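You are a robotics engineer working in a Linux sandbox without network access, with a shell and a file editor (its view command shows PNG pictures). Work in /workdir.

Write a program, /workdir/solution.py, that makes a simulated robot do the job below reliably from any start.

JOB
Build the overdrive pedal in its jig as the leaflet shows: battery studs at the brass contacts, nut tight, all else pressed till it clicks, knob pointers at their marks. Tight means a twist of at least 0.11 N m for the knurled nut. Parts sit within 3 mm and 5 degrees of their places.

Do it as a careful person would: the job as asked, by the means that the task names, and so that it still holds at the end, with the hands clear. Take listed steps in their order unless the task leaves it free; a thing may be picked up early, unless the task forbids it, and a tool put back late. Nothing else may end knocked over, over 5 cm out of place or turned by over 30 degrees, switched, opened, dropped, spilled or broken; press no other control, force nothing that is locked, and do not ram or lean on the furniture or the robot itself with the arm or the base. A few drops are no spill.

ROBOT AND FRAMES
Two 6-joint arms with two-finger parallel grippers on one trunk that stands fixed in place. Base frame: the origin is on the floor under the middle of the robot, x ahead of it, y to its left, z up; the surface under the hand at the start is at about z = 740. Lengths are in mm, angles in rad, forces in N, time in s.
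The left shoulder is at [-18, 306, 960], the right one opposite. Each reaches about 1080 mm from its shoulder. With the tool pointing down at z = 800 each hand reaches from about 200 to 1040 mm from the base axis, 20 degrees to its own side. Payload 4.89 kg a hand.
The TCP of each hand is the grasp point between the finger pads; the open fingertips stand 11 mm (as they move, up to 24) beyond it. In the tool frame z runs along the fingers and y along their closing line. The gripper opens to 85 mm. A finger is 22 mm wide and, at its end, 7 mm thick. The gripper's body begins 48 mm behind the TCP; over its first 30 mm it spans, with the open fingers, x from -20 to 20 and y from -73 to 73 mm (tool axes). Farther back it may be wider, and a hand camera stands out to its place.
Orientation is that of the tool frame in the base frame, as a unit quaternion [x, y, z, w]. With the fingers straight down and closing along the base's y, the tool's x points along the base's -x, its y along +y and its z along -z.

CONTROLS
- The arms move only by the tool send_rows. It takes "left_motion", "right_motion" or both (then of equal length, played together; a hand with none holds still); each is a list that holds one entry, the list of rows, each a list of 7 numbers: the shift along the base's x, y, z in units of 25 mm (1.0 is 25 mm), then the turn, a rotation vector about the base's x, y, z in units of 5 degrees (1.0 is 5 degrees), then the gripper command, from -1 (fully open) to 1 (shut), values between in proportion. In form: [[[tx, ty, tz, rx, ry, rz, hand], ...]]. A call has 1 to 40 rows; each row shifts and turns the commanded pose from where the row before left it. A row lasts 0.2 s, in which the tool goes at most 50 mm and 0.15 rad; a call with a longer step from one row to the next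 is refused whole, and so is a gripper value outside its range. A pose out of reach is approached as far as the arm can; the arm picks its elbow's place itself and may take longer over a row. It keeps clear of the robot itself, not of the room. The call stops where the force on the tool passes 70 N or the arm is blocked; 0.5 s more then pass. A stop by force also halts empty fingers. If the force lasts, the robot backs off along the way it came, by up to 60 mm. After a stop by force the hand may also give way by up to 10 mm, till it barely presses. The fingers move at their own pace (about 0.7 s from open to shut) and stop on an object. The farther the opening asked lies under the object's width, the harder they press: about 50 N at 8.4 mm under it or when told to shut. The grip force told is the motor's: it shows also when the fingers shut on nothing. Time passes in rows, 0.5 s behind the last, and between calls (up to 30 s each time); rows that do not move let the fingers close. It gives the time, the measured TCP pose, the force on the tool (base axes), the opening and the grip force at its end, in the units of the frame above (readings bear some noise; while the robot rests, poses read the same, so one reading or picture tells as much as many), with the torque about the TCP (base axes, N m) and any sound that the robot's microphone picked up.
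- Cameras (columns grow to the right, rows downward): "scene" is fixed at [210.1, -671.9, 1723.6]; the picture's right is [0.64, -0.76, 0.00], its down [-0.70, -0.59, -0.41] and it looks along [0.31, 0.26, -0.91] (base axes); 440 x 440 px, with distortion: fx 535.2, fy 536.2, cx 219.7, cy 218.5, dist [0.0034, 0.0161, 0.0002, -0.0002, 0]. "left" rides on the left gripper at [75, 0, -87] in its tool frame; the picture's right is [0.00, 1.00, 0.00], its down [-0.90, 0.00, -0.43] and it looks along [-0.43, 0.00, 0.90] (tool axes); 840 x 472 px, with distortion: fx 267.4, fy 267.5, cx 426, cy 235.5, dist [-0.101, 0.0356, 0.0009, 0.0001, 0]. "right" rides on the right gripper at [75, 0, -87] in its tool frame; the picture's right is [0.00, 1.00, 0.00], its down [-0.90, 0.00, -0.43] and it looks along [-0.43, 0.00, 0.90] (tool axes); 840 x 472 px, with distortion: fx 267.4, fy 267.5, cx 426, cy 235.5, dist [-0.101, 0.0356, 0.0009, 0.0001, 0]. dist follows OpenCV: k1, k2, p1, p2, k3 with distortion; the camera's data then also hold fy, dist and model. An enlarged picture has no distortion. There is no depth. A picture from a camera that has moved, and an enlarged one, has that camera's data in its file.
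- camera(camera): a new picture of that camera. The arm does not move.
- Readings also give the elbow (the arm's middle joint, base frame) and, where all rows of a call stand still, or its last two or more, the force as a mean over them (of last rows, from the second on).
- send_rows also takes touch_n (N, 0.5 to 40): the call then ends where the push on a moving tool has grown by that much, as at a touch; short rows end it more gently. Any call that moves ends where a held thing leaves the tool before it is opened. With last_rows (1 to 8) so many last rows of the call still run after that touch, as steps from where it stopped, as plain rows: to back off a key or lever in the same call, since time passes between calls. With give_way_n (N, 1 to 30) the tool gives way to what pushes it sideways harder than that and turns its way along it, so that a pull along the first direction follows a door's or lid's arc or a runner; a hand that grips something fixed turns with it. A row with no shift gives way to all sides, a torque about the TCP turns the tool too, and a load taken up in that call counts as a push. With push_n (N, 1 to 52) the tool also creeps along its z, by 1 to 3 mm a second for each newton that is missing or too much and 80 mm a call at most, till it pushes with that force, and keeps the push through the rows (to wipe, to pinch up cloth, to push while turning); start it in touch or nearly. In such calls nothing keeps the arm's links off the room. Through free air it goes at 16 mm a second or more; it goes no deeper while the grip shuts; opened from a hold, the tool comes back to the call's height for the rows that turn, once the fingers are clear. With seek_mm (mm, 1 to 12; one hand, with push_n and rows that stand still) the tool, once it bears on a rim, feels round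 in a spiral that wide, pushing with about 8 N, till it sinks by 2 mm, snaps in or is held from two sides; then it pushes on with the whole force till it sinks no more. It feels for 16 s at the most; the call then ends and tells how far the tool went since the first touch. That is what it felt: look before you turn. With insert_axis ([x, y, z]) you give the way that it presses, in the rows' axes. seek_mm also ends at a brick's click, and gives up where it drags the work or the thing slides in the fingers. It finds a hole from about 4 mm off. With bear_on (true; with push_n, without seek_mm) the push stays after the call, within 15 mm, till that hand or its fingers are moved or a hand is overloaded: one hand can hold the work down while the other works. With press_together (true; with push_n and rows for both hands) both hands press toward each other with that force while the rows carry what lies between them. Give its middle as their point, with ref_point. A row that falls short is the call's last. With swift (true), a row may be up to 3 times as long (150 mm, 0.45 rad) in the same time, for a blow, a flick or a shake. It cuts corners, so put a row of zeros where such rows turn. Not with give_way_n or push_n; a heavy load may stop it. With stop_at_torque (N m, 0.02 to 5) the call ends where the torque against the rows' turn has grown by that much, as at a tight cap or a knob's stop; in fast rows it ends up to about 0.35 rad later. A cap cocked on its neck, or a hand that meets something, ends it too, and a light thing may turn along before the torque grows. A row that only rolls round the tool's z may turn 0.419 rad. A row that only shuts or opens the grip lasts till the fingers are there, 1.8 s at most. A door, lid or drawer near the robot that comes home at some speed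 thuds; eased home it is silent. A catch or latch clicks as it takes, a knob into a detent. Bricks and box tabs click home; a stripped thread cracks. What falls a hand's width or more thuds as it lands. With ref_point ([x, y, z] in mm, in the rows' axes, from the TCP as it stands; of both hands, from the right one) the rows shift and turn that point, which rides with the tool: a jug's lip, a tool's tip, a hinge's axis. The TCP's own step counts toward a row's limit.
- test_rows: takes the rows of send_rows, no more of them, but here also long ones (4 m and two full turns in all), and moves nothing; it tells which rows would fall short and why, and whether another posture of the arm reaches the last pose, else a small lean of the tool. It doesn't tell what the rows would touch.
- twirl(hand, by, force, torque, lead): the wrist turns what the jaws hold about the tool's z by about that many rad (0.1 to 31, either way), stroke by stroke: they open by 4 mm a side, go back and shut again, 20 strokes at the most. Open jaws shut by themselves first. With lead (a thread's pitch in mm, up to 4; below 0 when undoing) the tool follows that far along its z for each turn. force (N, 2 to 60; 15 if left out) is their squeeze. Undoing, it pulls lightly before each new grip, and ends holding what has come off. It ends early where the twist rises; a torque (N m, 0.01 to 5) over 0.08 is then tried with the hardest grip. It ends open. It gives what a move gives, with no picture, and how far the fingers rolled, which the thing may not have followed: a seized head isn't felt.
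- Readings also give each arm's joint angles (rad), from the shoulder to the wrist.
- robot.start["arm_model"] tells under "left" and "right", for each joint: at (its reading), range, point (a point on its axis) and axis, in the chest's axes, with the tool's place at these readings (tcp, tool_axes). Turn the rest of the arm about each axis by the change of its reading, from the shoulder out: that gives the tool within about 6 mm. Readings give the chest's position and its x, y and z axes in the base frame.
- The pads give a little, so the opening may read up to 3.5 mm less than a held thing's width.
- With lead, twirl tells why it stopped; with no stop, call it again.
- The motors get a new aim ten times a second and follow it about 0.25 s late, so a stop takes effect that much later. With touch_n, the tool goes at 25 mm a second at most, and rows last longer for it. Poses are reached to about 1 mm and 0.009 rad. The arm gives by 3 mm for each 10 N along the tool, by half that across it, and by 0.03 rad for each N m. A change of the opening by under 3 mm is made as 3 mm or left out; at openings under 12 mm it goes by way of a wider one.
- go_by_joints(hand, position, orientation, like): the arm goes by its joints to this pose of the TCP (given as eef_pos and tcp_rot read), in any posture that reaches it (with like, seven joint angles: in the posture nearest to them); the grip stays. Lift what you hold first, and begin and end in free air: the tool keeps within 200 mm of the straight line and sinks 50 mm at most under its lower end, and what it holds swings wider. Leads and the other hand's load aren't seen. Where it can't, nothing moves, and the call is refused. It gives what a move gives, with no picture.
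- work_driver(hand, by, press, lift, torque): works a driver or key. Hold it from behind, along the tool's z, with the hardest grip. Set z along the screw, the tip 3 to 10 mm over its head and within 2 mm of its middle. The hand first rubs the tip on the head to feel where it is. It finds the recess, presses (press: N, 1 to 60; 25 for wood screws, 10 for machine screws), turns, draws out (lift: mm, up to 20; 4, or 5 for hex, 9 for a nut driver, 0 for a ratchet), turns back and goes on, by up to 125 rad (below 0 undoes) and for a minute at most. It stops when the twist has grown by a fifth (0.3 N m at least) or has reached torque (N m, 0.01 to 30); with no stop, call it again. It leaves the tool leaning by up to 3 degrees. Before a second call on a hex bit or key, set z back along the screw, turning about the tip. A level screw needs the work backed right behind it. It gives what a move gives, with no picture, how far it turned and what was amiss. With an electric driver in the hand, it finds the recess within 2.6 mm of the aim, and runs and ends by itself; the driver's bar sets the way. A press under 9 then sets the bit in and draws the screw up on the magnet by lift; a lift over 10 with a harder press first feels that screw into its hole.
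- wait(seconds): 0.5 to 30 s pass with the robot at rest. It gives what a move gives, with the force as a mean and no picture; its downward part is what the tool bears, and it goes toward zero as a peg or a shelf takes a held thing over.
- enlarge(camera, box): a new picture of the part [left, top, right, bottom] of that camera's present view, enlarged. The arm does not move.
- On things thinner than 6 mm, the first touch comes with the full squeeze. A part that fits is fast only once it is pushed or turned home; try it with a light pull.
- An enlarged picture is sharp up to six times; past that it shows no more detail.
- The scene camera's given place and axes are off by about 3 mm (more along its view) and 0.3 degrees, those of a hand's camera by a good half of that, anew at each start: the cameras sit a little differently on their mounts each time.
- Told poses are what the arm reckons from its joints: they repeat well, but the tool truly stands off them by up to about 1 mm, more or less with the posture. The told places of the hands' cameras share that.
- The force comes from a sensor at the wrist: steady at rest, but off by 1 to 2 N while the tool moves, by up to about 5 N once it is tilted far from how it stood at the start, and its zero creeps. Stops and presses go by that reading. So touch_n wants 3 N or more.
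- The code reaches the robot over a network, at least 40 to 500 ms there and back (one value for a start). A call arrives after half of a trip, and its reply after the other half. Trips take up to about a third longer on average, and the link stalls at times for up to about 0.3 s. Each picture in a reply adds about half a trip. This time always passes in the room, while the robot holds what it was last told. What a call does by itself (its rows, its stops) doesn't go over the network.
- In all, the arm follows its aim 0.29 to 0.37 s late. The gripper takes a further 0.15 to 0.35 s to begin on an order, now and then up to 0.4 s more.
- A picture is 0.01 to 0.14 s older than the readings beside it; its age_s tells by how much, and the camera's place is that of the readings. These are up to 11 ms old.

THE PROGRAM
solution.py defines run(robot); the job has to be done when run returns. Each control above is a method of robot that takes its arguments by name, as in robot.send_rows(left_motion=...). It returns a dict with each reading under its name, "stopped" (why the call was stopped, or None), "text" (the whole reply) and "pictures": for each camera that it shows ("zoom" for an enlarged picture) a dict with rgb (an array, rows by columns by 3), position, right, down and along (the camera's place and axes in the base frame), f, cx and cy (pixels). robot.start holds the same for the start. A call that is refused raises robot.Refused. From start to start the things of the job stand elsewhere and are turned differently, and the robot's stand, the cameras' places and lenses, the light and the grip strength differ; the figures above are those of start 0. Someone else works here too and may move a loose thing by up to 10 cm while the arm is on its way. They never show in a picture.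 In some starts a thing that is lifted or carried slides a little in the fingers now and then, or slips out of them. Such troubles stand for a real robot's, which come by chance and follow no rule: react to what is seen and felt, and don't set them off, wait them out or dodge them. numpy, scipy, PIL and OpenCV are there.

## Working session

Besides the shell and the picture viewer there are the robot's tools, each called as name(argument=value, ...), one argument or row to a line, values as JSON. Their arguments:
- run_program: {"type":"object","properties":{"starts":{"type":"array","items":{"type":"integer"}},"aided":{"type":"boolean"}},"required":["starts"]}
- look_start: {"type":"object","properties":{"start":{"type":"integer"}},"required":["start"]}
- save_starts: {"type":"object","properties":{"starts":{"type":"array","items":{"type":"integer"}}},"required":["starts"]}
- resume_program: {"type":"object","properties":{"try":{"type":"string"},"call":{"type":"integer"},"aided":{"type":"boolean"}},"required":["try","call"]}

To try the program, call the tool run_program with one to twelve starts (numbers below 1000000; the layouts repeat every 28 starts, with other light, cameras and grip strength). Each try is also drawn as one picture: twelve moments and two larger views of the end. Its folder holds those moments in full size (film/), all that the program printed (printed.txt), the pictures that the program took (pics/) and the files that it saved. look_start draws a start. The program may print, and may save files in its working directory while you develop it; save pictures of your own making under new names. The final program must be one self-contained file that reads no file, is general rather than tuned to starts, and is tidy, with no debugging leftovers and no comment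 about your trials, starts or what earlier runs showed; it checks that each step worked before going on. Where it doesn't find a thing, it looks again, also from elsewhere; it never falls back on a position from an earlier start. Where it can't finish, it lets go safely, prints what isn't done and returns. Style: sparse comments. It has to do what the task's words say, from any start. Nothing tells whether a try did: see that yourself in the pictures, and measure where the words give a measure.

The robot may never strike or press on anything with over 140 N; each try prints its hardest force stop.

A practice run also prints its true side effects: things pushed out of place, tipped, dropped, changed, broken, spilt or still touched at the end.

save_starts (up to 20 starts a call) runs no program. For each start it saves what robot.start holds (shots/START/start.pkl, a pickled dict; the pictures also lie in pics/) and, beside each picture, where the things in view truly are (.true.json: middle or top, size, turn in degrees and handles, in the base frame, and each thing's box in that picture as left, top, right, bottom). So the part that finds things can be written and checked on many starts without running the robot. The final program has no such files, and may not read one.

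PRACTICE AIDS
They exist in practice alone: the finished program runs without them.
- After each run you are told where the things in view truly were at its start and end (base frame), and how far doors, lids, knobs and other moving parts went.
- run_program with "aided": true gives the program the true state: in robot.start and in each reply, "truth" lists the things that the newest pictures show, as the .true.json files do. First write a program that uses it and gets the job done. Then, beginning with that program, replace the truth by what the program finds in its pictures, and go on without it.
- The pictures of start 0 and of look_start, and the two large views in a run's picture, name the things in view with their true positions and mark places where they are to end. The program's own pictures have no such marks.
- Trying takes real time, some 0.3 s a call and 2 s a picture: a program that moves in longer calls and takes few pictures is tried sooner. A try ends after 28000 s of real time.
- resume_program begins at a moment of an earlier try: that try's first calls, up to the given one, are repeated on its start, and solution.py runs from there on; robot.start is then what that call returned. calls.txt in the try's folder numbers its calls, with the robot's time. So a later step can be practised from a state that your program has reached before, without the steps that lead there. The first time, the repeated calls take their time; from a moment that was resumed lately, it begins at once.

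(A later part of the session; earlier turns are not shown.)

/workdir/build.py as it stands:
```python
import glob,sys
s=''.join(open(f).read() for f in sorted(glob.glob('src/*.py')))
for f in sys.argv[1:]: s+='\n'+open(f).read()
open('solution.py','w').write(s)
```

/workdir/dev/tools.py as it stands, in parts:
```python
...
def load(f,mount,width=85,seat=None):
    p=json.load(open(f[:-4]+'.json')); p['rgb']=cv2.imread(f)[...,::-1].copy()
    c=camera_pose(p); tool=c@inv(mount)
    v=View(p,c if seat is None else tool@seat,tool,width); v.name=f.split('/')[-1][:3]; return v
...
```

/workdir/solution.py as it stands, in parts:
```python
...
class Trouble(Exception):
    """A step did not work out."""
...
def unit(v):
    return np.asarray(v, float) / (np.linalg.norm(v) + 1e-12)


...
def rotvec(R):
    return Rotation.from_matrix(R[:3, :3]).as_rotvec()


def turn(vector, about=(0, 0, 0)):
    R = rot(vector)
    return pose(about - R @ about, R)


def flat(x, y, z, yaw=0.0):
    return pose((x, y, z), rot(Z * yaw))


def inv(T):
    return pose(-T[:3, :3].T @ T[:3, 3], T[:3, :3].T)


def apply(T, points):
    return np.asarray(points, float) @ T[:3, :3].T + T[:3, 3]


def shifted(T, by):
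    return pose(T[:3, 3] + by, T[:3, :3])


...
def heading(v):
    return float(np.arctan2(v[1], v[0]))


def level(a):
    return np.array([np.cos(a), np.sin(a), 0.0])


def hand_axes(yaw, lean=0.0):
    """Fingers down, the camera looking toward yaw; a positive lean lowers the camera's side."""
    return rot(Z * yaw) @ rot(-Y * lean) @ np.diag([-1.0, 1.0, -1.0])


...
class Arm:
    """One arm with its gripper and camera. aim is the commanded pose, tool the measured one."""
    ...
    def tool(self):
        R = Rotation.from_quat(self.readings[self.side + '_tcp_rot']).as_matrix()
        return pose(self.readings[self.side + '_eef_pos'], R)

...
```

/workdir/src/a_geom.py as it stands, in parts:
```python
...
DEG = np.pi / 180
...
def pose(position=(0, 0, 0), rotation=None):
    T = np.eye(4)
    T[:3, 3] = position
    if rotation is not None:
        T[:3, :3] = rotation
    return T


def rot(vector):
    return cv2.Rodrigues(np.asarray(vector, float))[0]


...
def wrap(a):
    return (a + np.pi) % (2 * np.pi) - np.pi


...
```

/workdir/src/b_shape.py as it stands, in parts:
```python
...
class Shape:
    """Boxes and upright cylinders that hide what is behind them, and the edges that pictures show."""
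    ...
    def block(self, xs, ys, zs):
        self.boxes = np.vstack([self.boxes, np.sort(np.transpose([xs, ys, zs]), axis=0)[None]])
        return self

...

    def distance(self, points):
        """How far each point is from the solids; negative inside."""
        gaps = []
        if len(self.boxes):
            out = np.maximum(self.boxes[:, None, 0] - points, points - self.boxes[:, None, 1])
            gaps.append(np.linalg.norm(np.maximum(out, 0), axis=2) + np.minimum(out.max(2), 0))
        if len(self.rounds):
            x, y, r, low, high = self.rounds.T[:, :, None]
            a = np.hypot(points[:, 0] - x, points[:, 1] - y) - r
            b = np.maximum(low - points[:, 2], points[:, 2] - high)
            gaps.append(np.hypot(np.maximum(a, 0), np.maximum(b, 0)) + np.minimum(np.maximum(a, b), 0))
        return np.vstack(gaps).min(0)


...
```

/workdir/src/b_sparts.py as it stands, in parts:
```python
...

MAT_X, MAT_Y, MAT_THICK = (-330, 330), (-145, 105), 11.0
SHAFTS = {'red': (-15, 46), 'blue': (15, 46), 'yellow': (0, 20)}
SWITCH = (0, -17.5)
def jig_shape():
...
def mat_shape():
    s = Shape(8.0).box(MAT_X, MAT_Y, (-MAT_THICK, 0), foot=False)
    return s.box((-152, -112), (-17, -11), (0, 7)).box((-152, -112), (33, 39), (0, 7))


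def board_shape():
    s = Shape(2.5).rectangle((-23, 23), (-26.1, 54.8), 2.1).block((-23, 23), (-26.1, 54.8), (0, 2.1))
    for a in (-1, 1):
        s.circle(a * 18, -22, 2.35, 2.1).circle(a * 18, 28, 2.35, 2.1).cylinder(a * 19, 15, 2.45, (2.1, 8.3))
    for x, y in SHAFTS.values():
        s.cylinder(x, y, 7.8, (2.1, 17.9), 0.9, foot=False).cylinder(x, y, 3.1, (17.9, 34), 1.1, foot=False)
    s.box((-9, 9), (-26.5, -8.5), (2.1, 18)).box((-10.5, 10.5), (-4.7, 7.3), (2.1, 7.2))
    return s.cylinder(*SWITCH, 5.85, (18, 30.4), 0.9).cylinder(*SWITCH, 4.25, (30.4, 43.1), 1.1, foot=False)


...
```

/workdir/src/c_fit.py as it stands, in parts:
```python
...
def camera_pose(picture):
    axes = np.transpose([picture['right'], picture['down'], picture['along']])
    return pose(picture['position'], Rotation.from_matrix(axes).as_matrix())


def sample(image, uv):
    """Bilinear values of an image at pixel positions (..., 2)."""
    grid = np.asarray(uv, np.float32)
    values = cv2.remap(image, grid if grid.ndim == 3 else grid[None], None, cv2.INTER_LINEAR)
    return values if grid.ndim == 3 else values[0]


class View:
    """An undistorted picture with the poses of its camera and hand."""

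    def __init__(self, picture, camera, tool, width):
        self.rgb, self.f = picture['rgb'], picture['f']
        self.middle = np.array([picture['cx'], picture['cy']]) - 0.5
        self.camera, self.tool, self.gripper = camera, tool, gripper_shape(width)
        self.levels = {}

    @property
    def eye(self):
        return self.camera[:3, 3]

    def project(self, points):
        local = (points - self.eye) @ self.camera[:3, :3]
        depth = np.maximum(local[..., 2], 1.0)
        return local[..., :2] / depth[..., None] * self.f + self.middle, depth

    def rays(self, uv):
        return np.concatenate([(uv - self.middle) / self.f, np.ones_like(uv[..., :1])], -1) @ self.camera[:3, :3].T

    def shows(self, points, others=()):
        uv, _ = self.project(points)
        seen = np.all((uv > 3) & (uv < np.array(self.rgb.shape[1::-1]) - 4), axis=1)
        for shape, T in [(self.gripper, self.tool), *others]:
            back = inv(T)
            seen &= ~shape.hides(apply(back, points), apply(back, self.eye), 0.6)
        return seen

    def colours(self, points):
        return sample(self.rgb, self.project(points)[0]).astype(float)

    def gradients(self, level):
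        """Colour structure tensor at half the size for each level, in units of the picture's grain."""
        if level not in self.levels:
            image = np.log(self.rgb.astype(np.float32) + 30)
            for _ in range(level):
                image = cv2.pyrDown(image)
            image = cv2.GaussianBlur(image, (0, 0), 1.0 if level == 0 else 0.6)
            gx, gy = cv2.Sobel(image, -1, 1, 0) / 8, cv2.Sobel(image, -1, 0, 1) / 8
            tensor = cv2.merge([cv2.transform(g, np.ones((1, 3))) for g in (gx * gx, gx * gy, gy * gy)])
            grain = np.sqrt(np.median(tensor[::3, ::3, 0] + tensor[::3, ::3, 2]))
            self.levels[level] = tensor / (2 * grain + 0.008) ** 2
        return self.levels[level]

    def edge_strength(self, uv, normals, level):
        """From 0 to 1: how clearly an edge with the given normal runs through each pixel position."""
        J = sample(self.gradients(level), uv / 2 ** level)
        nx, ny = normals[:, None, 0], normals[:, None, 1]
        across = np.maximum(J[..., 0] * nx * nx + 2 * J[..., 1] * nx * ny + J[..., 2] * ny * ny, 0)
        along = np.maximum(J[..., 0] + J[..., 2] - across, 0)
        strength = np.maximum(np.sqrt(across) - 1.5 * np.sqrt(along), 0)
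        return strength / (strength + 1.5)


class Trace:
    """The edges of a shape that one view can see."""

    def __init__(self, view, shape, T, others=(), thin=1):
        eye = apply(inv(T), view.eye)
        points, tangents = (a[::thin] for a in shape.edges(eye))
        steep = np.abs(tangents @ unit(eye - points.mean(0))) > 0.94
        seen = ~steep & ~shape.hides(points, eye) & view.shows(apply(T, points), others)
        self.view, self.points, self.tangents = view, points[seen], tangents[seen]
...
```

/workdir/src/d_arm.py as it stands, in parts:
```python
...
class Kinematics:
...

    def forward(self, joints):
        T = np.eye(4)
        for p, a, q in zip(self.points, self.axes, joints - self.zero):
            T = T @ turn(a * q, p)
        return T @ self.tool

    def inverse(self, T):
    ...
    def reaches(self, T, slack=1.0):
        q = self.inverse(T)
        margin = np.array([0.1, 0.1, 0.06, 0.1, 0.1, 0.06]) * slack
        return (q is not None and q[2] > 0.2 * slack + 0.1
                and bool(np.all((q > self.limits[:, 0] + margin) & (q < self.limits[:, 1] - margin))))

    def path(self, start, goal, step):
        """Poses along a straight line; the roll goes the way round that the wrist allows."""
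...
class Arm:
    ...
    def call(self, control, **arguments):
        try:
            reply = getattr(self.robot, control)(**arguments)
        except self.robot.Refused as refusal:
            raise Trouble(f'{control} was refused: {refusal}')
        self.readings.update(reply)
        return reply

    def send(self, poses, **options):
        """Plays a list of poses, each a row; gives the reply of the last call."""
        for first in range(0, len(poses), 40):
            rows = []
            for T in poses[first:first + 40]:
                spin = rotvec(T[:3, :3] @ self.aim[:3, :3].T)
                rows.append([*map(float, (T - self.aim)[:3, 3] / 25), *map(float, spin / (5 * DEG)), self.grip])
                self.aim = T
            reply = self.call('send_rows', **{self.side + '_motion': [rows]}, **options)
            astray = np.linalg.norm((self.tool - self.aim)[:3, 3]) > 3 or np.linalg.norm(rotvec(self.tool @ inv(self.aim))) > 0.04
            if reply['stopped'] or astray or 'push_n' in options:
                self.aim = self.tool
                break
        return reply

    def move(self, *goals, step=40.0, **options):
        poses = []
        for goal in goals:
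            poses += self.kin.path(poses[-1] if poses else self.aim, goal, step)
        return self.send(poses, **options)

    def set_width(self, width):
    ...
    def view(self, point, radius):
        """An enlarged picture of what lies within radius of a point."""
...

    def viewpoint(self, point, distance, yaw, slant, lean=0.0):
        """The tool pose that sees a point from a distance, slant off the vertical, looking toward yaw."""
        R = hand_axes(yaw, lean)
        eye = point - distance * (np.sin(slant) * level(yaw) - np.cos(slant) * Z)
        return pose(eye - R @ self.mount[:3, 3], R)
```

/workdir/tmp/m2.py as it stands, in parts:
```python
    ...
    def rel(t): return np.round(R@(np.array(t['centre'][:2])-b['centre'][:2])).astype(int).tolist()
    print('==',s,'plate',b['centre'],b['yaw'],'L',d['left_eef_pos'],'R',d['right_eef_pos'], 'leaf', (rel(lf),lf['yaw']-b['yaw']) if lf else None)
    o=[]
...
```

View /workdir/tmp/m.png

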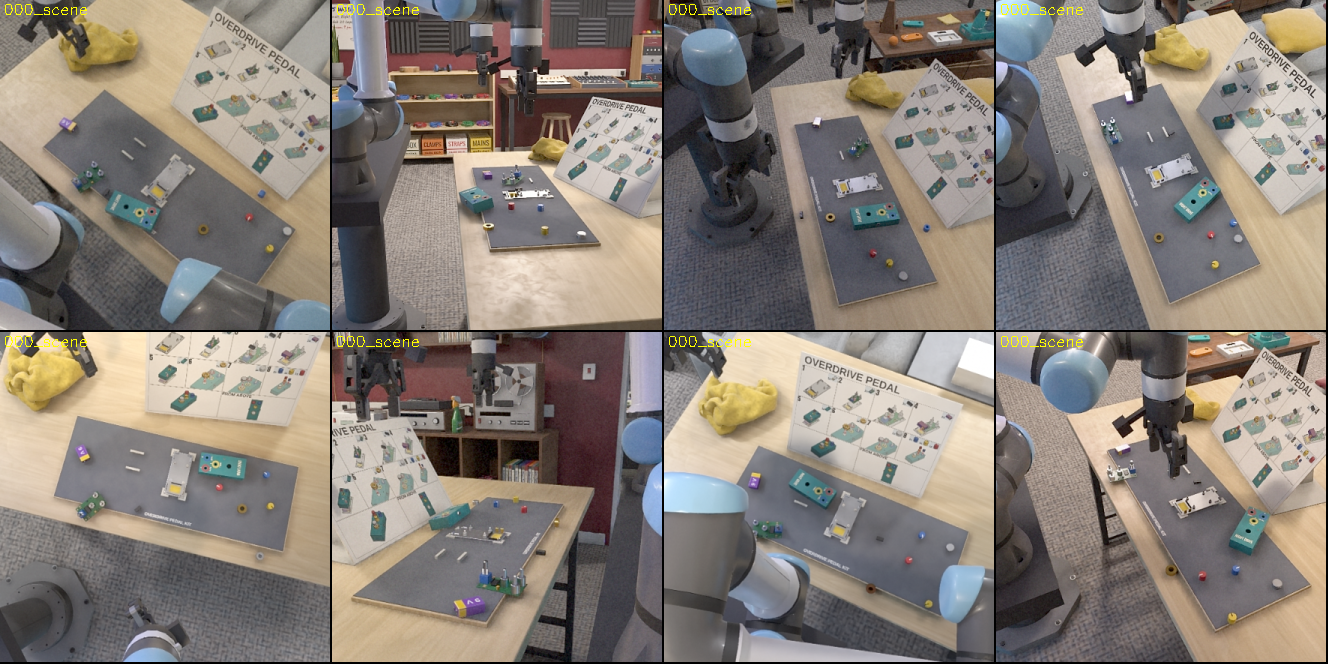

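```bash
cd /workdir && ./py - <<'EOF'
import pickle,numpy as np
from solution import *
d=pickle.load(open('shots/0/start.pkl','rb'))
class R: start=d
for side in ('right','left'):
    A=Arm(R,side,dict(d)); k=A.kin
    print(np.round(k.points),np.round(k.axes,2),np.round(k.tool[:3,3]),k.zero,np.round(k.wrist),sep='\n')
print({k:(v if k!='rgb' else v.shape) for k,v in d['pictures']['right'].items()})
EOF
cat runs/009_start23/pics/003_zoom.json; echo; head -c 1500 tmp/all.txt; grep -h leaflet tmp/all.txt | head -30 | cut -c1-200
```

```text
[[  60. -420.  960.]
 [ 192. -380.  960.]
 [  53. -373. 1382.]
 [ 160. -723. 1242.]
 [ 281. -687. 1242.]
 [ 310. -782. 1142.]]
[[ 0.    0.    1.  ]
 [ 0.96  0.29  0.  ]
 [ 0.96  0.29  0.  ]
 [-0.96 -0.29  0.  ]
 [-0.29  0.96  0.  ]
 [-0.    0.   -1.  ]]
[ 310. -782. 1000.]
[-1.27653 -0.10996  2.04692  1.93592  1.57062 -1.27636]
[ 310. -782. 1242.]
[[  60.  420.  960.]
 [ -18.  306.  960.]
 [ 229.  296. 1329.]
 [ 544.   81. 1236.]
 [ 472.  -24. 1236.]
 [ 555.  -80. 1136.]]
[[ 0.    0.   -1.  ]
 [ 0.56  0.83  0.  ]
 [ 0.56  0.83  0.  ]
 [-0.56 -0.83  0.  ]
 [ 0.83 -0.56  0.  ]
 [-0.   -0.    1.  ]]
[555. -80. 994.]
[0.5997  0.51766 1.29451 1.81235 1.57097 0.60022]
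[ 555.  -80. 1236.]
{'position': array([ 235.1, -782. , 1087.8]), 'right': array([-4.e-04,  1.e+00, -1.e-04]), 'down': array([9.030e-01, 4.000e-04, 4.296e-01]), 'along': array([ 4.296e-01,  1.000e-04, -9.030e-01]), 'f': 267.4, 'cx': 426.0, 'cy': 235.5, 'fy': 267.5, 'dist': array([-1.01e-01,  3.56e-02,  9.00e-04,  1.00e-04,  0.00e+00]), 'model': 'radial', 'age_s': 0.026, 'rgb': (472, 840, 3)}
{"position": [471.9, -402.0, 931.4], "right": [0.9392, 0.3434, -0.0007], "down": [0.2966, -0.8101, 0.5057], "along": [0.1731, -0.4751, -0.8627], "f": 594.9, "cx": 418.8, "cy": 188.2, "age_s": 0.017}
== 0 [554.9, -80.3, 993.4] [0.0, 1.0, 0.0, 0.0] [310.1, -782.2, 1000.0] [0.0, 1.0, 0.001, 0.0] [ 210.1 -671.9 1723.6] [-0.1, 0.1, 960.0]
    block battery [463.0, -104.0, 759.0] [46.0, 26.0, 17.0] -81.0 0 [751.0, 768.0]
    circuit board [387.0, -255.0, 772.0] [46.0, 81.0, 43.0] -102.0 0 [751.0, 794.0]
    amplifier chip [387.0, -319.0, 755.0] [20.0, 9.0, 9.0] -177.0 0 [751.0, 760.0]
    pedal cover [391.0, -409.0, 765.0] [56.0, 126.0, 28.0] -165.0 0 [751.0, 779.0]
    knurled nut [469.0, -572.0, 755.0] [25.0, 25.0, 9.0] -180.0 0 [751.0, 760.0]
    foot switch cap [597.0, -733.0, 757.0] [21.0, 21.0, 12.0] 104.0 0 [751.0, 763.0]
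    red knob [566.0, -641.0, 759.0] [16.0, 16.0, 16.0] 105.0 0 [751.0, 767.0]
    yellow knob [533.0, -724.0, 759.0] [16.0, 16.0, 16.0] -20.0 0 [751.0, 767.0]
    blue knob [643.0, -629.0, 748.0] [16.0, 16.0, 16.0] 94.0 90 [738.0, 758.0]
    yellow kids t-shirt [712.0, 27.0, 767.0] None None None None
    pedal base plate [516.0, -421.0, 760.0] [56.0, 126.0, 18.0] -90.0 0 [751.0, 769.0]
    pedal kit board [496.0, -421.0, 749.0] [660.0, 250.0, 18.0] -90.0 0 [740.0, 758.0]
== 1 [469.7, -65.4, 1095.7] [-0.001, 1.0, 0.0, 0.0] [425.1, -452.5, 989.2] [-0.001, 1.0, 0.0, 0.0] [  238.7 -1347.   1724. ] [0.1, -0.0, 960.0]
    block battery [407.0, -189.0, 759.0] [46.0, 26.0, 17.0] 147.0 0 [751.0, 768.0]
    circuit board [343.0, -176.0, 772.0] [46.0, 81.0, 43.0] -178.0 0 [751.0, 794.0]
    amplifier chip [539.0, -538.0, 755.0] [20.0, 9.0, 9.0] 167.0 0 [751.0, 7    pedal leaflet [754.0, -471.0, 873.0] [420.0, 193.0, 265.0] -80.0 0 [740.0, 1005.0]
    pedal leaflet [849.0, -377.0, 873.0] [420.0, 193.0, 265.0] -72.0 0 [740.0, 1005.0]
    pedal leaflet [791.0, -548.0, 873.0] [420.0, 193.0, 265.0] -103.0 0 [740.0, 1005.0]
    pedal leaflet [947.0, 169.0, 873.0] [420.0, 193.0, 265.0] -39.0 0 [740.0, 1005.0]
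    pedal leaflet [753.0, -534.0, 873.0] [420.0, 193.0, 265.0] -82.0 0 [740.0, 1005.0]
    pedal leaflet [791.0, -494.0, 873.0] [420.0, 193.0, 265.0] -76.0 0 [740.0, 1005.0]
    pedal leaflet [946.0, 133.0, 873.0] [420.0, 193.0, 265.0] -45.0 0 [740.0, 1005.0]
    pedal leaflet [1010.0, 264.0, 873.0] [420.0, 193.0, 265.0] -38.0 0 [740.0, 1005.0]
    pedal leaflet [736.0, -24.0, 873.0] [420.0, 193.0, 265.0] -94.0 0 [740.0, 1005.0]
    pedal leaflet [751.0, -611.0, 873.0] [420.0, 193.0, 265.0] -91.0 0 [740.0, 1005.0]
    pedal leaflet [1013.0, 110.0, 873.0] [420.0, 193.0, 265.0] -45.0 0 [740.0, 1005.0]
    pedal leaflet [960.0, 254.0, 873.0] [420.0, 193.0, 265.0] -32.0 0 [740.0, 1005.0]
    pedal leaflet [1007.0, 137.0, 873.0] [420.0, 193.0, 265.0] -35.0 0 [740.0, 1005.0]
    pedal leaflet [945.0, 156.0, 873.0] [420.0, 193.0, 265.0] -36.0 0 [740.0, 1005.0]
    pedal leaflet [768.0, -388.0, 873.0] [420.0, 193.0, 265.0] -84.0 0 [740.0, 1005.0]
```

```bash
cd /workdir && cat > dev/truth.py <<'EOF'
import re,ast,numpy as np
def all_truth():
    out={}; cur=None
    for l in open('/workdir/tmp/all.txt'):
        if l.startswith('=='): cur=out.setdefault(int(l.split()[1]),{}); continue
        m=re.match(r'\s+([a-z \-]+?) (\[.*?\]) (\[.*?\]|None) (\S+) (\S+) (.*)',l)
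        if m: cur[m[1]]=dict(centre=ast.literal_eval(m[2]),size=ast.literal_eval(m[3]),yaw=ast.literal_eval(m[4]),tilt=ast.literal_eval(m[5]))
    return out
EOF
cat > tmp/t1.py <<'EOF'
import sys,pickle,time
from dev.tools import *
from dev.truth import all_truth
TR=all_truth()
def plain_view(p):
    K=np.array([[p['f'],0,p['cx']-0.5],[0,p.get('fy',p['f']),p['cy']-0.5],[0,0,1]]); K2=K.copy(); K2[1,1]=p['f']
    return View(dict(p,rgb=cv2.undistort(p['rgb'],K,np.array(p.get('dist',[0,0,0,0.])),None,K2)),camera_pose(p),pose((0,0,9000)),85)
def find_mat(view,cell=5.0):
    xs,ys=np.arange(50,1400,cell),np.arange(-1100,800,cell)
    g=np.stack([*np.meshgrid(xs,ys),np.full((len(ys),len(xs)),751.)],-1)
    uv,d=view.project(g); rgb=np.log(sample(cv2.GaussianBlur(view.rgb,(0,0),0.8),uv).astype(np.float32)+20)
    ok=(d>50)&np.all((uv>1)&(uv<np.array(view.rgb.shape[1::-1])-2),-1)
    f=rgb[...,0]*2-rgb[...,2]
    soft=lambda a:cv2.GaussianBlur(a.astype(np.float32),(0,0),40/cell)
    f=np.tanh(4*(f-soft(f*ok)/(soft(ok)+1e-3)))*ok
    f=f.astype(np.float32)
    r=int(390/cell); o=np.stack(np.meshgrid(np.arange(-r,r+1)*cell,np.arange(-r,r+1)*cell),-1)
    best=[]
    for yaw in np.arange(0,360,3)*DEG:
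        x,y=np.moveaxis(o@rot(Z*yaw)[:2,:2],-1,0)
        out=np.maximum(np.abs(x)-330,np.abs(y+20)-125); jig=np.maximum(np.abs(x)-30,np.abs(y)-65)
        k=np.sign(out)*(np.abs(out)<25)-2*np.sign(jig)*(np.abs(jig)<15)
        k=(k/np.abs(k).sum()).astype(np.float32)
        s=cv2.filter2D(f,-1,k,borderType=cv2.BORDER_CONSTANT); i=np.unravel_index(s.argmax(),s.shape)
        best.append((float(s[i]),xs[i[1]],ys[i[0]],round(np.degrees(wrap(yaw)))))
    return max(best)
for s in range(28):
    d=pickle.load(open(f'shots/{s}/start.pkl','rb')); t=TR[s].get('pedal base plate',{}); t0=time.time()
    print(s,t.get('centre'),t.get('yaw'),[tuple(float(v) for v in np.round(find_mat(plain_view(d['pictures'][c])),2)) for c in ('scene','left','right')],round(time.time()-t0,1))
EOF
python3 build.py; ./py tmp/t1.py
```

```text
0 [516.0, -421.0, 760.0] -90.0 [(0.54, 510.0, -430.0, -90.0), (0.34, 470.0, -420.0, 90.0), (0.34, 465.0, -420.0, 90.0)] 1.5
1 [466.0, -471.0, 760.0] -90.0 [(0.61, 465.0, -475.0, -90.0), (0.51, 465.0, -475.0, -90.0), (0.64, 465.0, -470.0, -90.0)] 1.5
2 [566.0, -421.0, 760.0] -90.0 [(0.51, 575.0, -410.0, -90.0), (0.5, 525.0, -425.0, 90.0), (0.61, 560.0, -420.0, -90.0)] 1.5
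3 [516.0, -421.0, 760.0] -90.0 [(0.62, 510.0, -420.0, -90.0), (0.38, 515.0, -420.0, -90.0), (0.53, 515.0, -420.0, -90.0)] 1.5
4 [769.0, -39.0, 760.0] -45.0 [(0.68, 765.0, -40.0, -45.0), (0.54, 775.0, -40.0, -45.0), (0.44, 765.0, -40.0, -45.0)] 1.5
5 [516.0, -471.0, 760.0] -90.0 [(0.59, 515.0, -470.0, -90.0), (0.3, 1250.0, -755.0, 129.0), (0.56, 520.0, -475.0, -90.0)] 1.5
6 [516.0, -421.0, 760.0] -90.0 [(0.58, 515.0, -430.0, -90.0), (0.45, 470.0, -420.0, 90.0), (0.62, 515.0, -425.0, -90.0)] 1.5
7 [466.0, -521.0, 760.0] -90.0 [(0.69, 465.0, -525.0, -90.0), (0.5, 465.0, -525.0, -90.0), (0.7, 465.0, -525.0, -90.0)] 1.5
8 [516.0, -521.0, 760.0] -90.0 [(0.68, 510.0, -520.0, -90.0), (0.31, 510.0, -525.0, -90.0), (0.69, 480.0, -520.0, 90.0)] 1.5
9 [516.0, -521.0, 760.0] -90.0 [(0.49, 515.0, -510.0, -90.0), (0.3, 510.0, -525.0, -90.0), (0.51, 475.0, -520.0, 90.0)] 1.5
10 [769.0, -39.0, 760.0] -45.0 [(0.63, 765.0, -40.0, -45.0), (0.58, 775.0, -40.0, -45.0), (0.58, 765.0, -40.0, -45.0)] 1.5
11 [769.0, 103.0, 760.0] -45.0 [(0.65, 765.0, 95.0, -45.0), (0.5, 765.0, 95.0, -45.0), (0.56, 760.0, 105.0, -45.0)] 1.5
12 [466.0, -21.0, 760.0] -90.0 [(0.42, 420.0, -15.0, 90.0), (0.36, 465.0, -25.0, -90.0), (0.28, 1275.0, 270.0, 48.0)] 1.5
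13 [769.0, -39.0, 760.0] -45.0 [(0.66, 770.0, -35.0, -45.0), (0.5, 770.0, -45.0, -45.0), (0.57, 770.0, -45.0, -45.0)] 1.5
14 [466.0, -521.0, 760.0] -90.0 [(0.6, 460.0, -525.0, -90.0), (0.26, 1200.0, 460.0, -132.0), (0.66, 460.0, -525.0, -90.0)] 1.5
15 None None [(0.53, 515.0, -465.0, -90.0), (0.41, 475.0, -470.0, 90.0), (0.56, 515.0, -465.0, -90.0)] 1.5
16 None None [(0.54, 470.0, -420.0, -90.0), (0.35, 460.0, -425.0, -90.0), (0.45, 460.0, -415.0, -90.0)] 1.5
17 [769.0, -39.0, 760.0] -45.0 [(0.68, 765.0, -40.0, -45.0), (0.51, 770.0, -40.0, -45.0), (0.47, 765.0, -40.0, -45.0)] 1.5
18 [516.0, -471.0, 760.0] -90.0 [(0.68, 510.0, -465.0, -90.0), (0.52, 510.0, -475.0, -90.0), (0.71, 520.0, -470.0, -90.0)] 1.6
19 None None [(0.61, 770.0, -45.0, -45.0), (0.46, 770.0, -40.0, -45.0), (0.54, 765.0, -45.0, -45.0)] 1.6
20 [566.0, -421.0, 760.0] -90.0 [(0.56, 560.0, -425.0, -90.0), (0.36, 525.0, -420.0, 90.0), (0.54, 565.0, -420.0, -90.0)] 1.6
21 [616.0, -421.0, 760.0] -90.0 [(0.57, 610.0, -415.0, -90.0), (0.5, 570.0, -425.0, 90.0), (0.55, 615.0, -420.0, -90.0)] 1.6
22 [769.0, 32.0, 760.0] -45.0 [(0.66, 760.0, 25.0, -45.0), (0.51, 770.0, 30.0, -45.0), (0.48, 765.0, 35.0, -45.0)] 1.5
23 [516.0, -521.0, 760.0] -90.0 [(0.7, 510.0, -525.0, -90.0), (0.5, 475.0, -525.0, 90.0), (0.68, 515.0, -520.0, -90.0)] 1.6
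24 [566.0, -421.0, 760.0] -90.0 [(0.43, 525.0, -420.0, 90.0), (0.48, 570.0, -425.0, -90.0), (0.56, 565.0, -420.0, -90.0)] 1.6
25 [769.0, -39.0, 760.0] -45.0 [(0.66, 765.0, -50.0, -45.0), (0.49, 775.0, -40.0, -45.0), (0.55, 770.0, -40.0, -45.0)] 1.6
26 [769.0, -39.0, 760.0] -45.0 [(0.49, 765.0, -55.0, -45.0), (0.48, 775.0, -40.0, -45.0), (0.54, 765.0, -45.0, -45.0)] 1.6
27 None None [(0.6, 510.0, -475.0, -90.0), (0.32, 470.0, -475.0, 90.0), (0.55, 475.0, -470.0, 90.0)] 1.6
```

```bash
cd /workdir && python3 - <<'EOF'
import re
s=open('src/b_shape.py').read()
a=s.index('    def distance(self, points):'); 
s=s[:a]+'''    @property
    def bounds(self):
        return self.points.min(0), self.points.max(0)

    @property
    def centre(self):
        return sum(self.bounds) / 2

    def distance(self, points):
        """How far each point is from the solids (from their common box, if far); negative inside."""
        low, high = self.bounds
        result = np.linalg.norm(np.maximum(np.maximum(low - points, points - high), 0), axis=1)
        near = result < 15
        points, gaps = points[near], []
        if len(self.boxes):
            out = np.maximum(self.boxes[:, None, 0] - points, points - self.boxes[:, None, 1])
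            gaps.append(np.linalg.norm(np.maximum(out, 0), axis=2) + np.minimum(out.max(2), 0))
        if len(self.rounds):
            x, y, r, low, high = self.rounds.T[:, :, None]
            a = np.hypot(points[:, 0] - x, points[:, 1] - y) - r
            b = np.maximum(low - points[:, 2], points[:, 2] - high)
            gaps.append(np.hypot(np.maximum(a, 0), np.maximum(b, 0)) + np.minimum(np.maximum(a, b), 0))
        result[near] = np.vstack(gaps).min(0)
        return result


def fingertip(width):
    """How far the fingertips stand beyond the TCP."""
    return float(np.interp(width, [0, 17, 25, 42, 64, 85], [23.5, 23.8, 23.5, 21.6, 17.5, 11.0]))


def gripper_shape(width):
    shape, tip, half = Shape(), fingertip(width), width / 2
    for s in (-1, 1):
        shape.block((-11, 11), (s * half, s * (half + 7.5)), (tip - 38, tip))
        shape.block((-8, 8), (s * half, s * (half + 14)), (tip - 38, tip - 14))
        shape.block((-19, 19), (s * half, s * (half + 32)), (-60, tip - 38))
    return shape.block((-38, 38), (-45, 45), (-150, -50))


def finger_points(width):
    points = [(x, s * (width / 2 + part * (7.5 + 0.42 * up)), fingertip(width) - up)
              for s in (-1, 1) for up in (0, 3, 6, 10, 15, 21, 28, 37) for x in (-11, -5.5, 0, 5.5, 11)
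              for part in ((0, 0.5, 1) if up == 0 or abs(x) == 11 else (0, 1))]
    return np.array(points)


def hand_balls(width):
    """Balls (x, y, z, radius) that fill the hand behind its fingers, with its camera and plug."""
    side = max(width / 2 + 24, 50)
    links = [(x, s * y, z, 10) for s in (-1, 1) for x in (-9, 9)
             for y, z in ((width / 2 + 15, fingertip(width) - 46), (width / 2 + 22, -40), (side, -56), (side, -72))]
    body = [(0, 0, z, 42) for z in (-92, -112, -132, -152)]
    camera = [(x, y, z, 15) for y in (-8, 8) for x, z in ((80, -92), (66, -98), (84, -106), (50, -112))]
    plug = [(x, y, -135, 18) for x in (-45, -58) for y in (-10, 10)]
    return np.array(links + body + camera + plug)


'''
open('src/b_shape.py','w').write(s)

s=open('src/b_sparts.py').read()
s=s.replace('''def board_shape():''','''def leaflet_shape():
    s = Shape(10.0)
    corners = [(-210, -LEAFLET[1], 0), (210, -LEAFLET[1], 0), (210, 0, LEAFLET[2]), (-210, 0, LEAFLET[2])]
    for a, b in zip(corners, corners[1:] + corners[:1]):
        s.line(a, b)
    return s


def board_shape():''').replace("SHAFTS =","LEAFLET = (210, 96.5, 265)\nSHAFTS =",1)
open('src/b_sparts.py','w').write(s)

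s=open('src/d_arm.py').read()
s=s.replace('''    def forward(self, joints):
        T = np.eye(4)
        for p, a, q in zip(self.points, self.axes, joints - self.zero):
            T = T @ turn(a * q, p)
        return T @ self.tool
''','''    def balls(self, T):
        """Balls (x, y, z, radius) along the forearm and wrist."""
        p, n = self.points, self.axes[1]
        line = [p[2] + n * ((p[3] - p[2]) @ n), p[3], p[4], self.wrist, p[5]]
        moved = np.eye(4)
        for i, q in enumerate(self.inverse(T)[:5] - self.zero[:5]):
            moved = moved @ turn(self.axes[i] * q, p[i])
            for k in {2: (0, 1), 3: (2, 3), 4: (4,)}.get(i, ()):
                line[k] = apply(moved, line[k])
        along = [(a + (b - a) * s, 60) for a, b in zip(line[:3], line[1:4]) for s in (0.4, 0.7, 1)]
        return np.array([(*point, radius) for point, radius in along + [((line[3] + line[4]) / 2, 45)]])
''')
a=s.index('            astray ='); b=s.index('        return reply\n\n    def move')
s=s[:a]+'''            if not self.settle(reply['stopped'] or 'push_n' in options):
                break
        return reply

    def settle(self, afresh):
        """Draws the reckoned aim to what is measured, less the arm's give; tells whether the two agreed."""
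        tool, force = self.tool, self.force
        if np.linalg.norm(force) > 3 and (afresh or np.linalg.norm(force) > 8):
            tool = shifted(tool, -0.15 * (force + tool[:3, 2] * (force @ tool[:3, 2])))
        shift, spin = (tool - self.aim)[:3, 3], rotvec(tool @ inv(self.aim))
        agreed = not afresh and np.linalg.norm(shift) < 4 and np.linalg.norm(spin) < 0.05
        share = 0.6 if agreed else 1.0
        self.aim = pose(self.aim[:3, 3] + share * shift, rot(share * spin) @ self.aim[:3, :3])
        return agreed
'''+s[b+len('        return reply\n'):]
s=s.replace('''    def move(self, *goals, step=40.0, **options):
        poses = []
        for goal in goals:
            poses += self.kin.path(poses[-1] if poses else self.aim, goal, step)
        return self.send(poses, **options)
''','''    def route(self, goals, step):
        poses = []
        for goal in goals:
            poses += self.kin.path(poses[-1] if poses else self.aim, goal, step)
        return poses

    def move(self, *goals, step=40.0, **options):
        return self.send(self.route(goals, step), **options)
''')
a=s.index('    def viewpoint(')
s=s[:a]+'''    def eye_at(self, eye, yaw, lean):
        """The tool pose that puts the camera at a point."""
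        R = hand_axes(yaw, lean)
        return pose(eye - R @ self.mount[:3, 3], R)


'''
open('src/d_arm.py','w').write(s)

s=open('src/c_fit.py').read()
s=s.replace('''class Trace:''','''def whole_view(picture, tool, width):
    f, cx, cy = picture['f'], picture['cx'] - 0.5, picture['cy'] - 0.5
    lens, plain = (np.array([[f, 0, cx], [0, fy, cy], [0, 0, 1]]) for fy in (picture.get('fy', f), f))
    rgb = cv2.undistort(picture['rgb'], lens, np.array(picture.get('dist', np.zeros(4))), None, plain)
    return View(dict(picture, rgb=rgb), camera_pose(picture), tool, width)


class Trace:''')
open('src/c_fit.py','w').write(s)
EOF
cat > src/e_bench.py <<'EOF'
# ---------------------------------------------------------------- the bench and moving over it

class Bench:
    """What is known of the table and the things on it, and safe moves among them."""

    def __init__(self, robot):
        readings = dict(robot.start)
        self.arms = [Arm(robot, side, readings) for side in ('right', 'left')]
        self.arm = None
        self.jig = self.leaflet = None
        self.mat, self.built = mat_shape(), jig_shape()
        self.parts = []
        self.load = None

    def gaps(self, points, without=None):
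        """How far each point is from everything on the table, one part left out."""
        if self.jig is None:
            return points[:, 2] - TABLE - LEAFLET[2]
        local = apply(inv(self.jig), points)
        gaps = [local[:, 2] + MAT_THICK, self.mat.distance(local), self.built.distance(local)]
        if self.leaflet is None:
            beside, before, up = -1e3, MAT_Y[1] - local[:, 1], local[:, 2] + MAT_THICK
        else:
            x, y, up = apply(inv(self.leaflet), points).T
            beside, before = np.abs(x) - LEAFLET[0], np.abs(y) - LEAFLET[1]
        slope = unit((LEAFLET[2], LEAFLET[1]))
        gaps.append(np.maximum(np.maximum(beside, up - LEAFLET[2]), before * slope[0] + up * slope[1]) - 4)
        for part in self.parts:
            if part is not without and part.pose is not None and not part.fitted:
                gaps.append(part.shape.distance(apply(inv(part.pose), points)) - part.doubt)
        return np.min(gaps, axis=0)

    def clearance(self, arm, T, width):
        """The least gap around the arm, its hand and what it carries."""
        if not arm.kin.reaches(T, 0.5):
            return -np.inf
        hand, links = hand_balls(width), arm.kin.balls(T)
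        points = np.vstack([hand[:, :3], finger_points(width)[::3]] + ([] if self.load is None else [self.load]))
        gaps = self.gaps(np.vstack([links[:, :3], apply(T, points)]))
        gaps[:len(links) + len(hand)] -= np.r_[links[:, 3], hand[:, 3]]
        return gaps.min()

    def lowest(self, T, width):
        return apply(T, finger_points(width) if self.load is None else self.load)[:, 2].min()

    def travel(self, goal, width=None):
        """Goes to a pose by the first clear way: rising, crossing and sinking, perhaps by way of the mat's front."""
        arm = self.arm
        start, span = arm.aim, max(arm.width, width or 0)
        needed = min(12, self.clearance(arm, start, arm.width) - 1, self.clearance(arm, goal, span) - 1)
        floor = TABLE + MAT_THICK + 52
        near = np.linalg.norm((goal - start)[:2, 3]) < 15
        for more, detour in itertools.product((0, 40, 100, 200, 300), (None, start, goal)):
            ends = [shifted(T, Z * (more + (0 if near else max(floor - self.lowest(T, span), 0)))) for T in (start, goal)]
            if detour is not None:
                if self.jig is None:
                    continue
                front = (*apply(self.jig, (0, MAT_Y[0], 0))[:2], max(T[2, 3] for T in ends))
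                ends[1:1] = [pose(front, T[:3, :3]) for T in (start, goal)] if detour is start else [pose(front, goal[:3, :3])]
            ways = [T for T, before in zip(ends + [goal], [start] + ends) if np.abs(T - before).max() > 1e-3]
            poses = arm.route(ways or [goal], 45.0)
            if all(self.clearance(arm, T, span) >= needed for T in poses):
                break
        else:
            raise Trouble('no clear way was found')
        if width is not None:
            arm.grip = float(np.clip(1 - width / 42.5, -1, 1))
        reply = arm.send(poses)
        if reply['stopped'] or np.linalg.norm((arm.tool - goal)[:3, 3]) > 6:
            raise Trouble(f'a move ended early: {reply["stopped"]}')

    def use(self, arm):
        """Makes one arm the working one, with the other folded out of its way."""
        if arm is self.arm:
            return
        self.arm = next(a for a in self.arms if a is not arm)
        outward = np.sign(self.arm.kin.base[1]) * 50 * DEG
        self.travel(pose(self.arm.kin.base + 420 * level(outward) + Z * 190, hand_axes(outward / 2)))
        self.arm = arm

    def stand(self, arm, eyes, yaws, leans):
        """The first pose that is within reach and clear, with the camera at one of the given points."""
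        for lean, eye, yaw in itertools.product(leans, eyes, yaws):
            T = arm.eye_at(eye, yaw, lean * DEG)
            if arm.kin.reaches(T) and self.clearance(arm, T, 85) > 15:
                return T
        return None


EOF
sed -i 's/^MAT_X, MAT_Y, MAT_THICK = /TABLE = 740.0\nMAT_X, MAT_Y, MAT_THICK = /' src/b_sparts.py
cat > dev/collect2.py <<'EOF'
def run(robot):
    B=Bench(robot); rd=B.arms[0].readings
    TR={t['name']:t for t in robot.start['truth']}
    def upd():
        for t in rd.get('truth',[]): TR[t['name']]=t
    LAY=LAYOUT[min(LAYOUT,key=lambda k:np.abs(np.array(k)-robot.start['left_eef_pos']).sum())]
    J=flat(LAY[0],LAY[1],751,LAY[2]*DEG); far=heading(J[:3,1])
    B.jig=J
    A=B.arms[0]; B.use(A); n=0
    def log(tag,*a): print('PIC',tag,*a,'|',round(A.width,1),rd['t'])
    for x in (-160,160):
        T=B.stand(A,[apply(J,(x*k,y,400)) for k in (1,.6) for y in (-180,-230)],[far],(10,20,30))
        B.travel(T,85)
        A.call('camera',camera='right'); log('wide'); upd()
        for p in itertools.product((-300,0,300),(-105,115)):
            A.view(apply(J,(*p,0)),135); log('tile'); upd()
    t=TR['pedal leaflet']; B.leaflet=flat(*t['centre'][:2],740,t['yaw']*DEG)
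    for yaw,eye in ((-60,(-110,-65,180)),(0,(0,-30,220)),(60,(110,-65,180))):
        T=B.stand(A,[apply(J,eye)],[far+yaw*DEG],(0,10,20,30))
        if T is None: print('no stand',yaw); continue
        B.travel(T); A.view(J[:3,3],85); log('jig'); upd()
    names=['circuit board','amplifier chip','block battery','pedal cover','knurled nut','foot switch cap','red knob','blue knob','yellow knob']
    names=sorted([k for k in names if k in TR],key=lambda k:-apply(inv(J),TR[k]['centre'])[0])
    for k in names:
        rad={'circuit board':60,'pedal cover':75,'block battery':36}.get(k,22)
        if not (TR[k]['tilt']>3 or 'chip' in k or (hash((round(TR[k]['centre'][0]),7))%3==0)): continue
        for side in (1,-1):
            c=np.array(TR[k]['centre'])
            yaws=[far,far+.5,far-.5,far+1,far-1]
            T=None
            for lean in (0,12,24,36):
                for yaw in yaws:
                    if T is None: T=B.stand(A,[c+rot(Z*yaw)@(-50-2.5*lean,side*105,175)],[yaw],(lean,))
            if T is None: print('no stand',k); continue
            try: B.travel(T)
            except Trouble as e: print(k,e); continue
            A.view(c,rad); upd(); log('part',k,TR[k])
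    print('TRUTH',TR)
EOF
./py - <<'EOF'
import pickle,numpy as np
from dev.truth import all_truth
TR=all_truth(); fix={15:(516,-471,-90),16:(466,-421,-90),19:(769,-39,-45),27:(516,-471,-90)}
L={}
for s in range(28):
    d=pickle.load(open(f'shots/{s}/start.pkl','rb')); t=TR[s].get('pedal base plate')
    L[tuple(float(v) for v in d['left_eef_pos'])]=fix.get(s) or (*t['centre'][:2],t['yaw'])
open('dev/_lay.py','w').write('LAYOUT='+repr(L)+'\n')
EOF
python3 build.py dev/_lay.py dev/collect2.py
cat > dev/mock.py <<'EOF'
# kinematic stand-in for the robot: perfect tracking, blank pictures
import pickle,numpy as np,copy
from scipy.spatial.transform import Rotation as Ro
from dev.truth import all_truth
class Mock:
    class Refused(Exception): pass
    def __init__(s,n):
        s.start=pickle.load(open(f'/workdir/shots/{n}/start.pkl','rb')); s.r={k:v for k,v in s.start.items() if k!='pictures'}
        T=all_truth()[n]; s.start['truth']=[dict(v,name=k) for k,v in T.items()]; s.n=0
    def send_rows(s,**k):
        for side in ('left','right'):
            for row in k.get(side+'_motion',[[]])[0]:
                assert np.linalg.norm(row[:3])<=2.001 and (np.linalg.norm(row[3:6])*np.pi/36<=0.1501 or np.linalg.norm(row[:3])<1e-6),row
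                s.r[side+'_eef_pos']=np.array(s.r[side+'_eef_pos'])+25*np.array(row[:3])
                s.r[side+'_tcp_rot']=(Ro.from_rotvec(np.array(row[3:6])*np.pi/36)*Ro.from_quat(s.r[side+'_tcp_rot'])).as_quat()
                s.r[side+'_grip_width']=42.5*(1-row[6]); s.r['t']+=0.2
        s.r['t']=round(s.r['t']+0.7,1); s.n+=1
        return dict(s.r)
    def camera(s,camera): return dict(s.r,pictures={camera:s.start['pictures'][camera],'zoom':s.start['pictures'][camera]})
    def enlarge(s,camera,box): return s.camera(camera)
EOF
cat > tmp/t2.py <<'EOF'
import solution,io,contextlib,time
from dev.mock import *
for n in range(28):
    m=Mock(n); 
    if not any(t['name']=='pedal leaflet' for t in m.start['truth']): continue
    b=io.StringIO(); t0=time.time()
    try:
        with contextlib.redirect_stdout(b): solution.run(m)
    except Exception as e: print(n,'EXC',repr(e))
    print(n,m.r['t'],round(time.time()-t0,1),[l for l in b.getvalue().split('\n') if l and not l.startswith(('PIC','TRUTH'))])
EOF
./py tmp/t2.py
```

```text
1 36.6 0.3 []
2 36.4 0.3 []
3 37.6 0.3 []
4 41.4 0.3 []
7 28.8 0.2 []
8 42.6 0.3 []
10 32.4 0.2 []
11 28.4 0.2 []
12 41.8 0.3 []
14 47.6 0.4 []
17 39.2 0.3 []
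22 24.0 0.2 []
25 37.2 0.3 []
26 45.2 0.3 []
27 30.4 0.2 []
```

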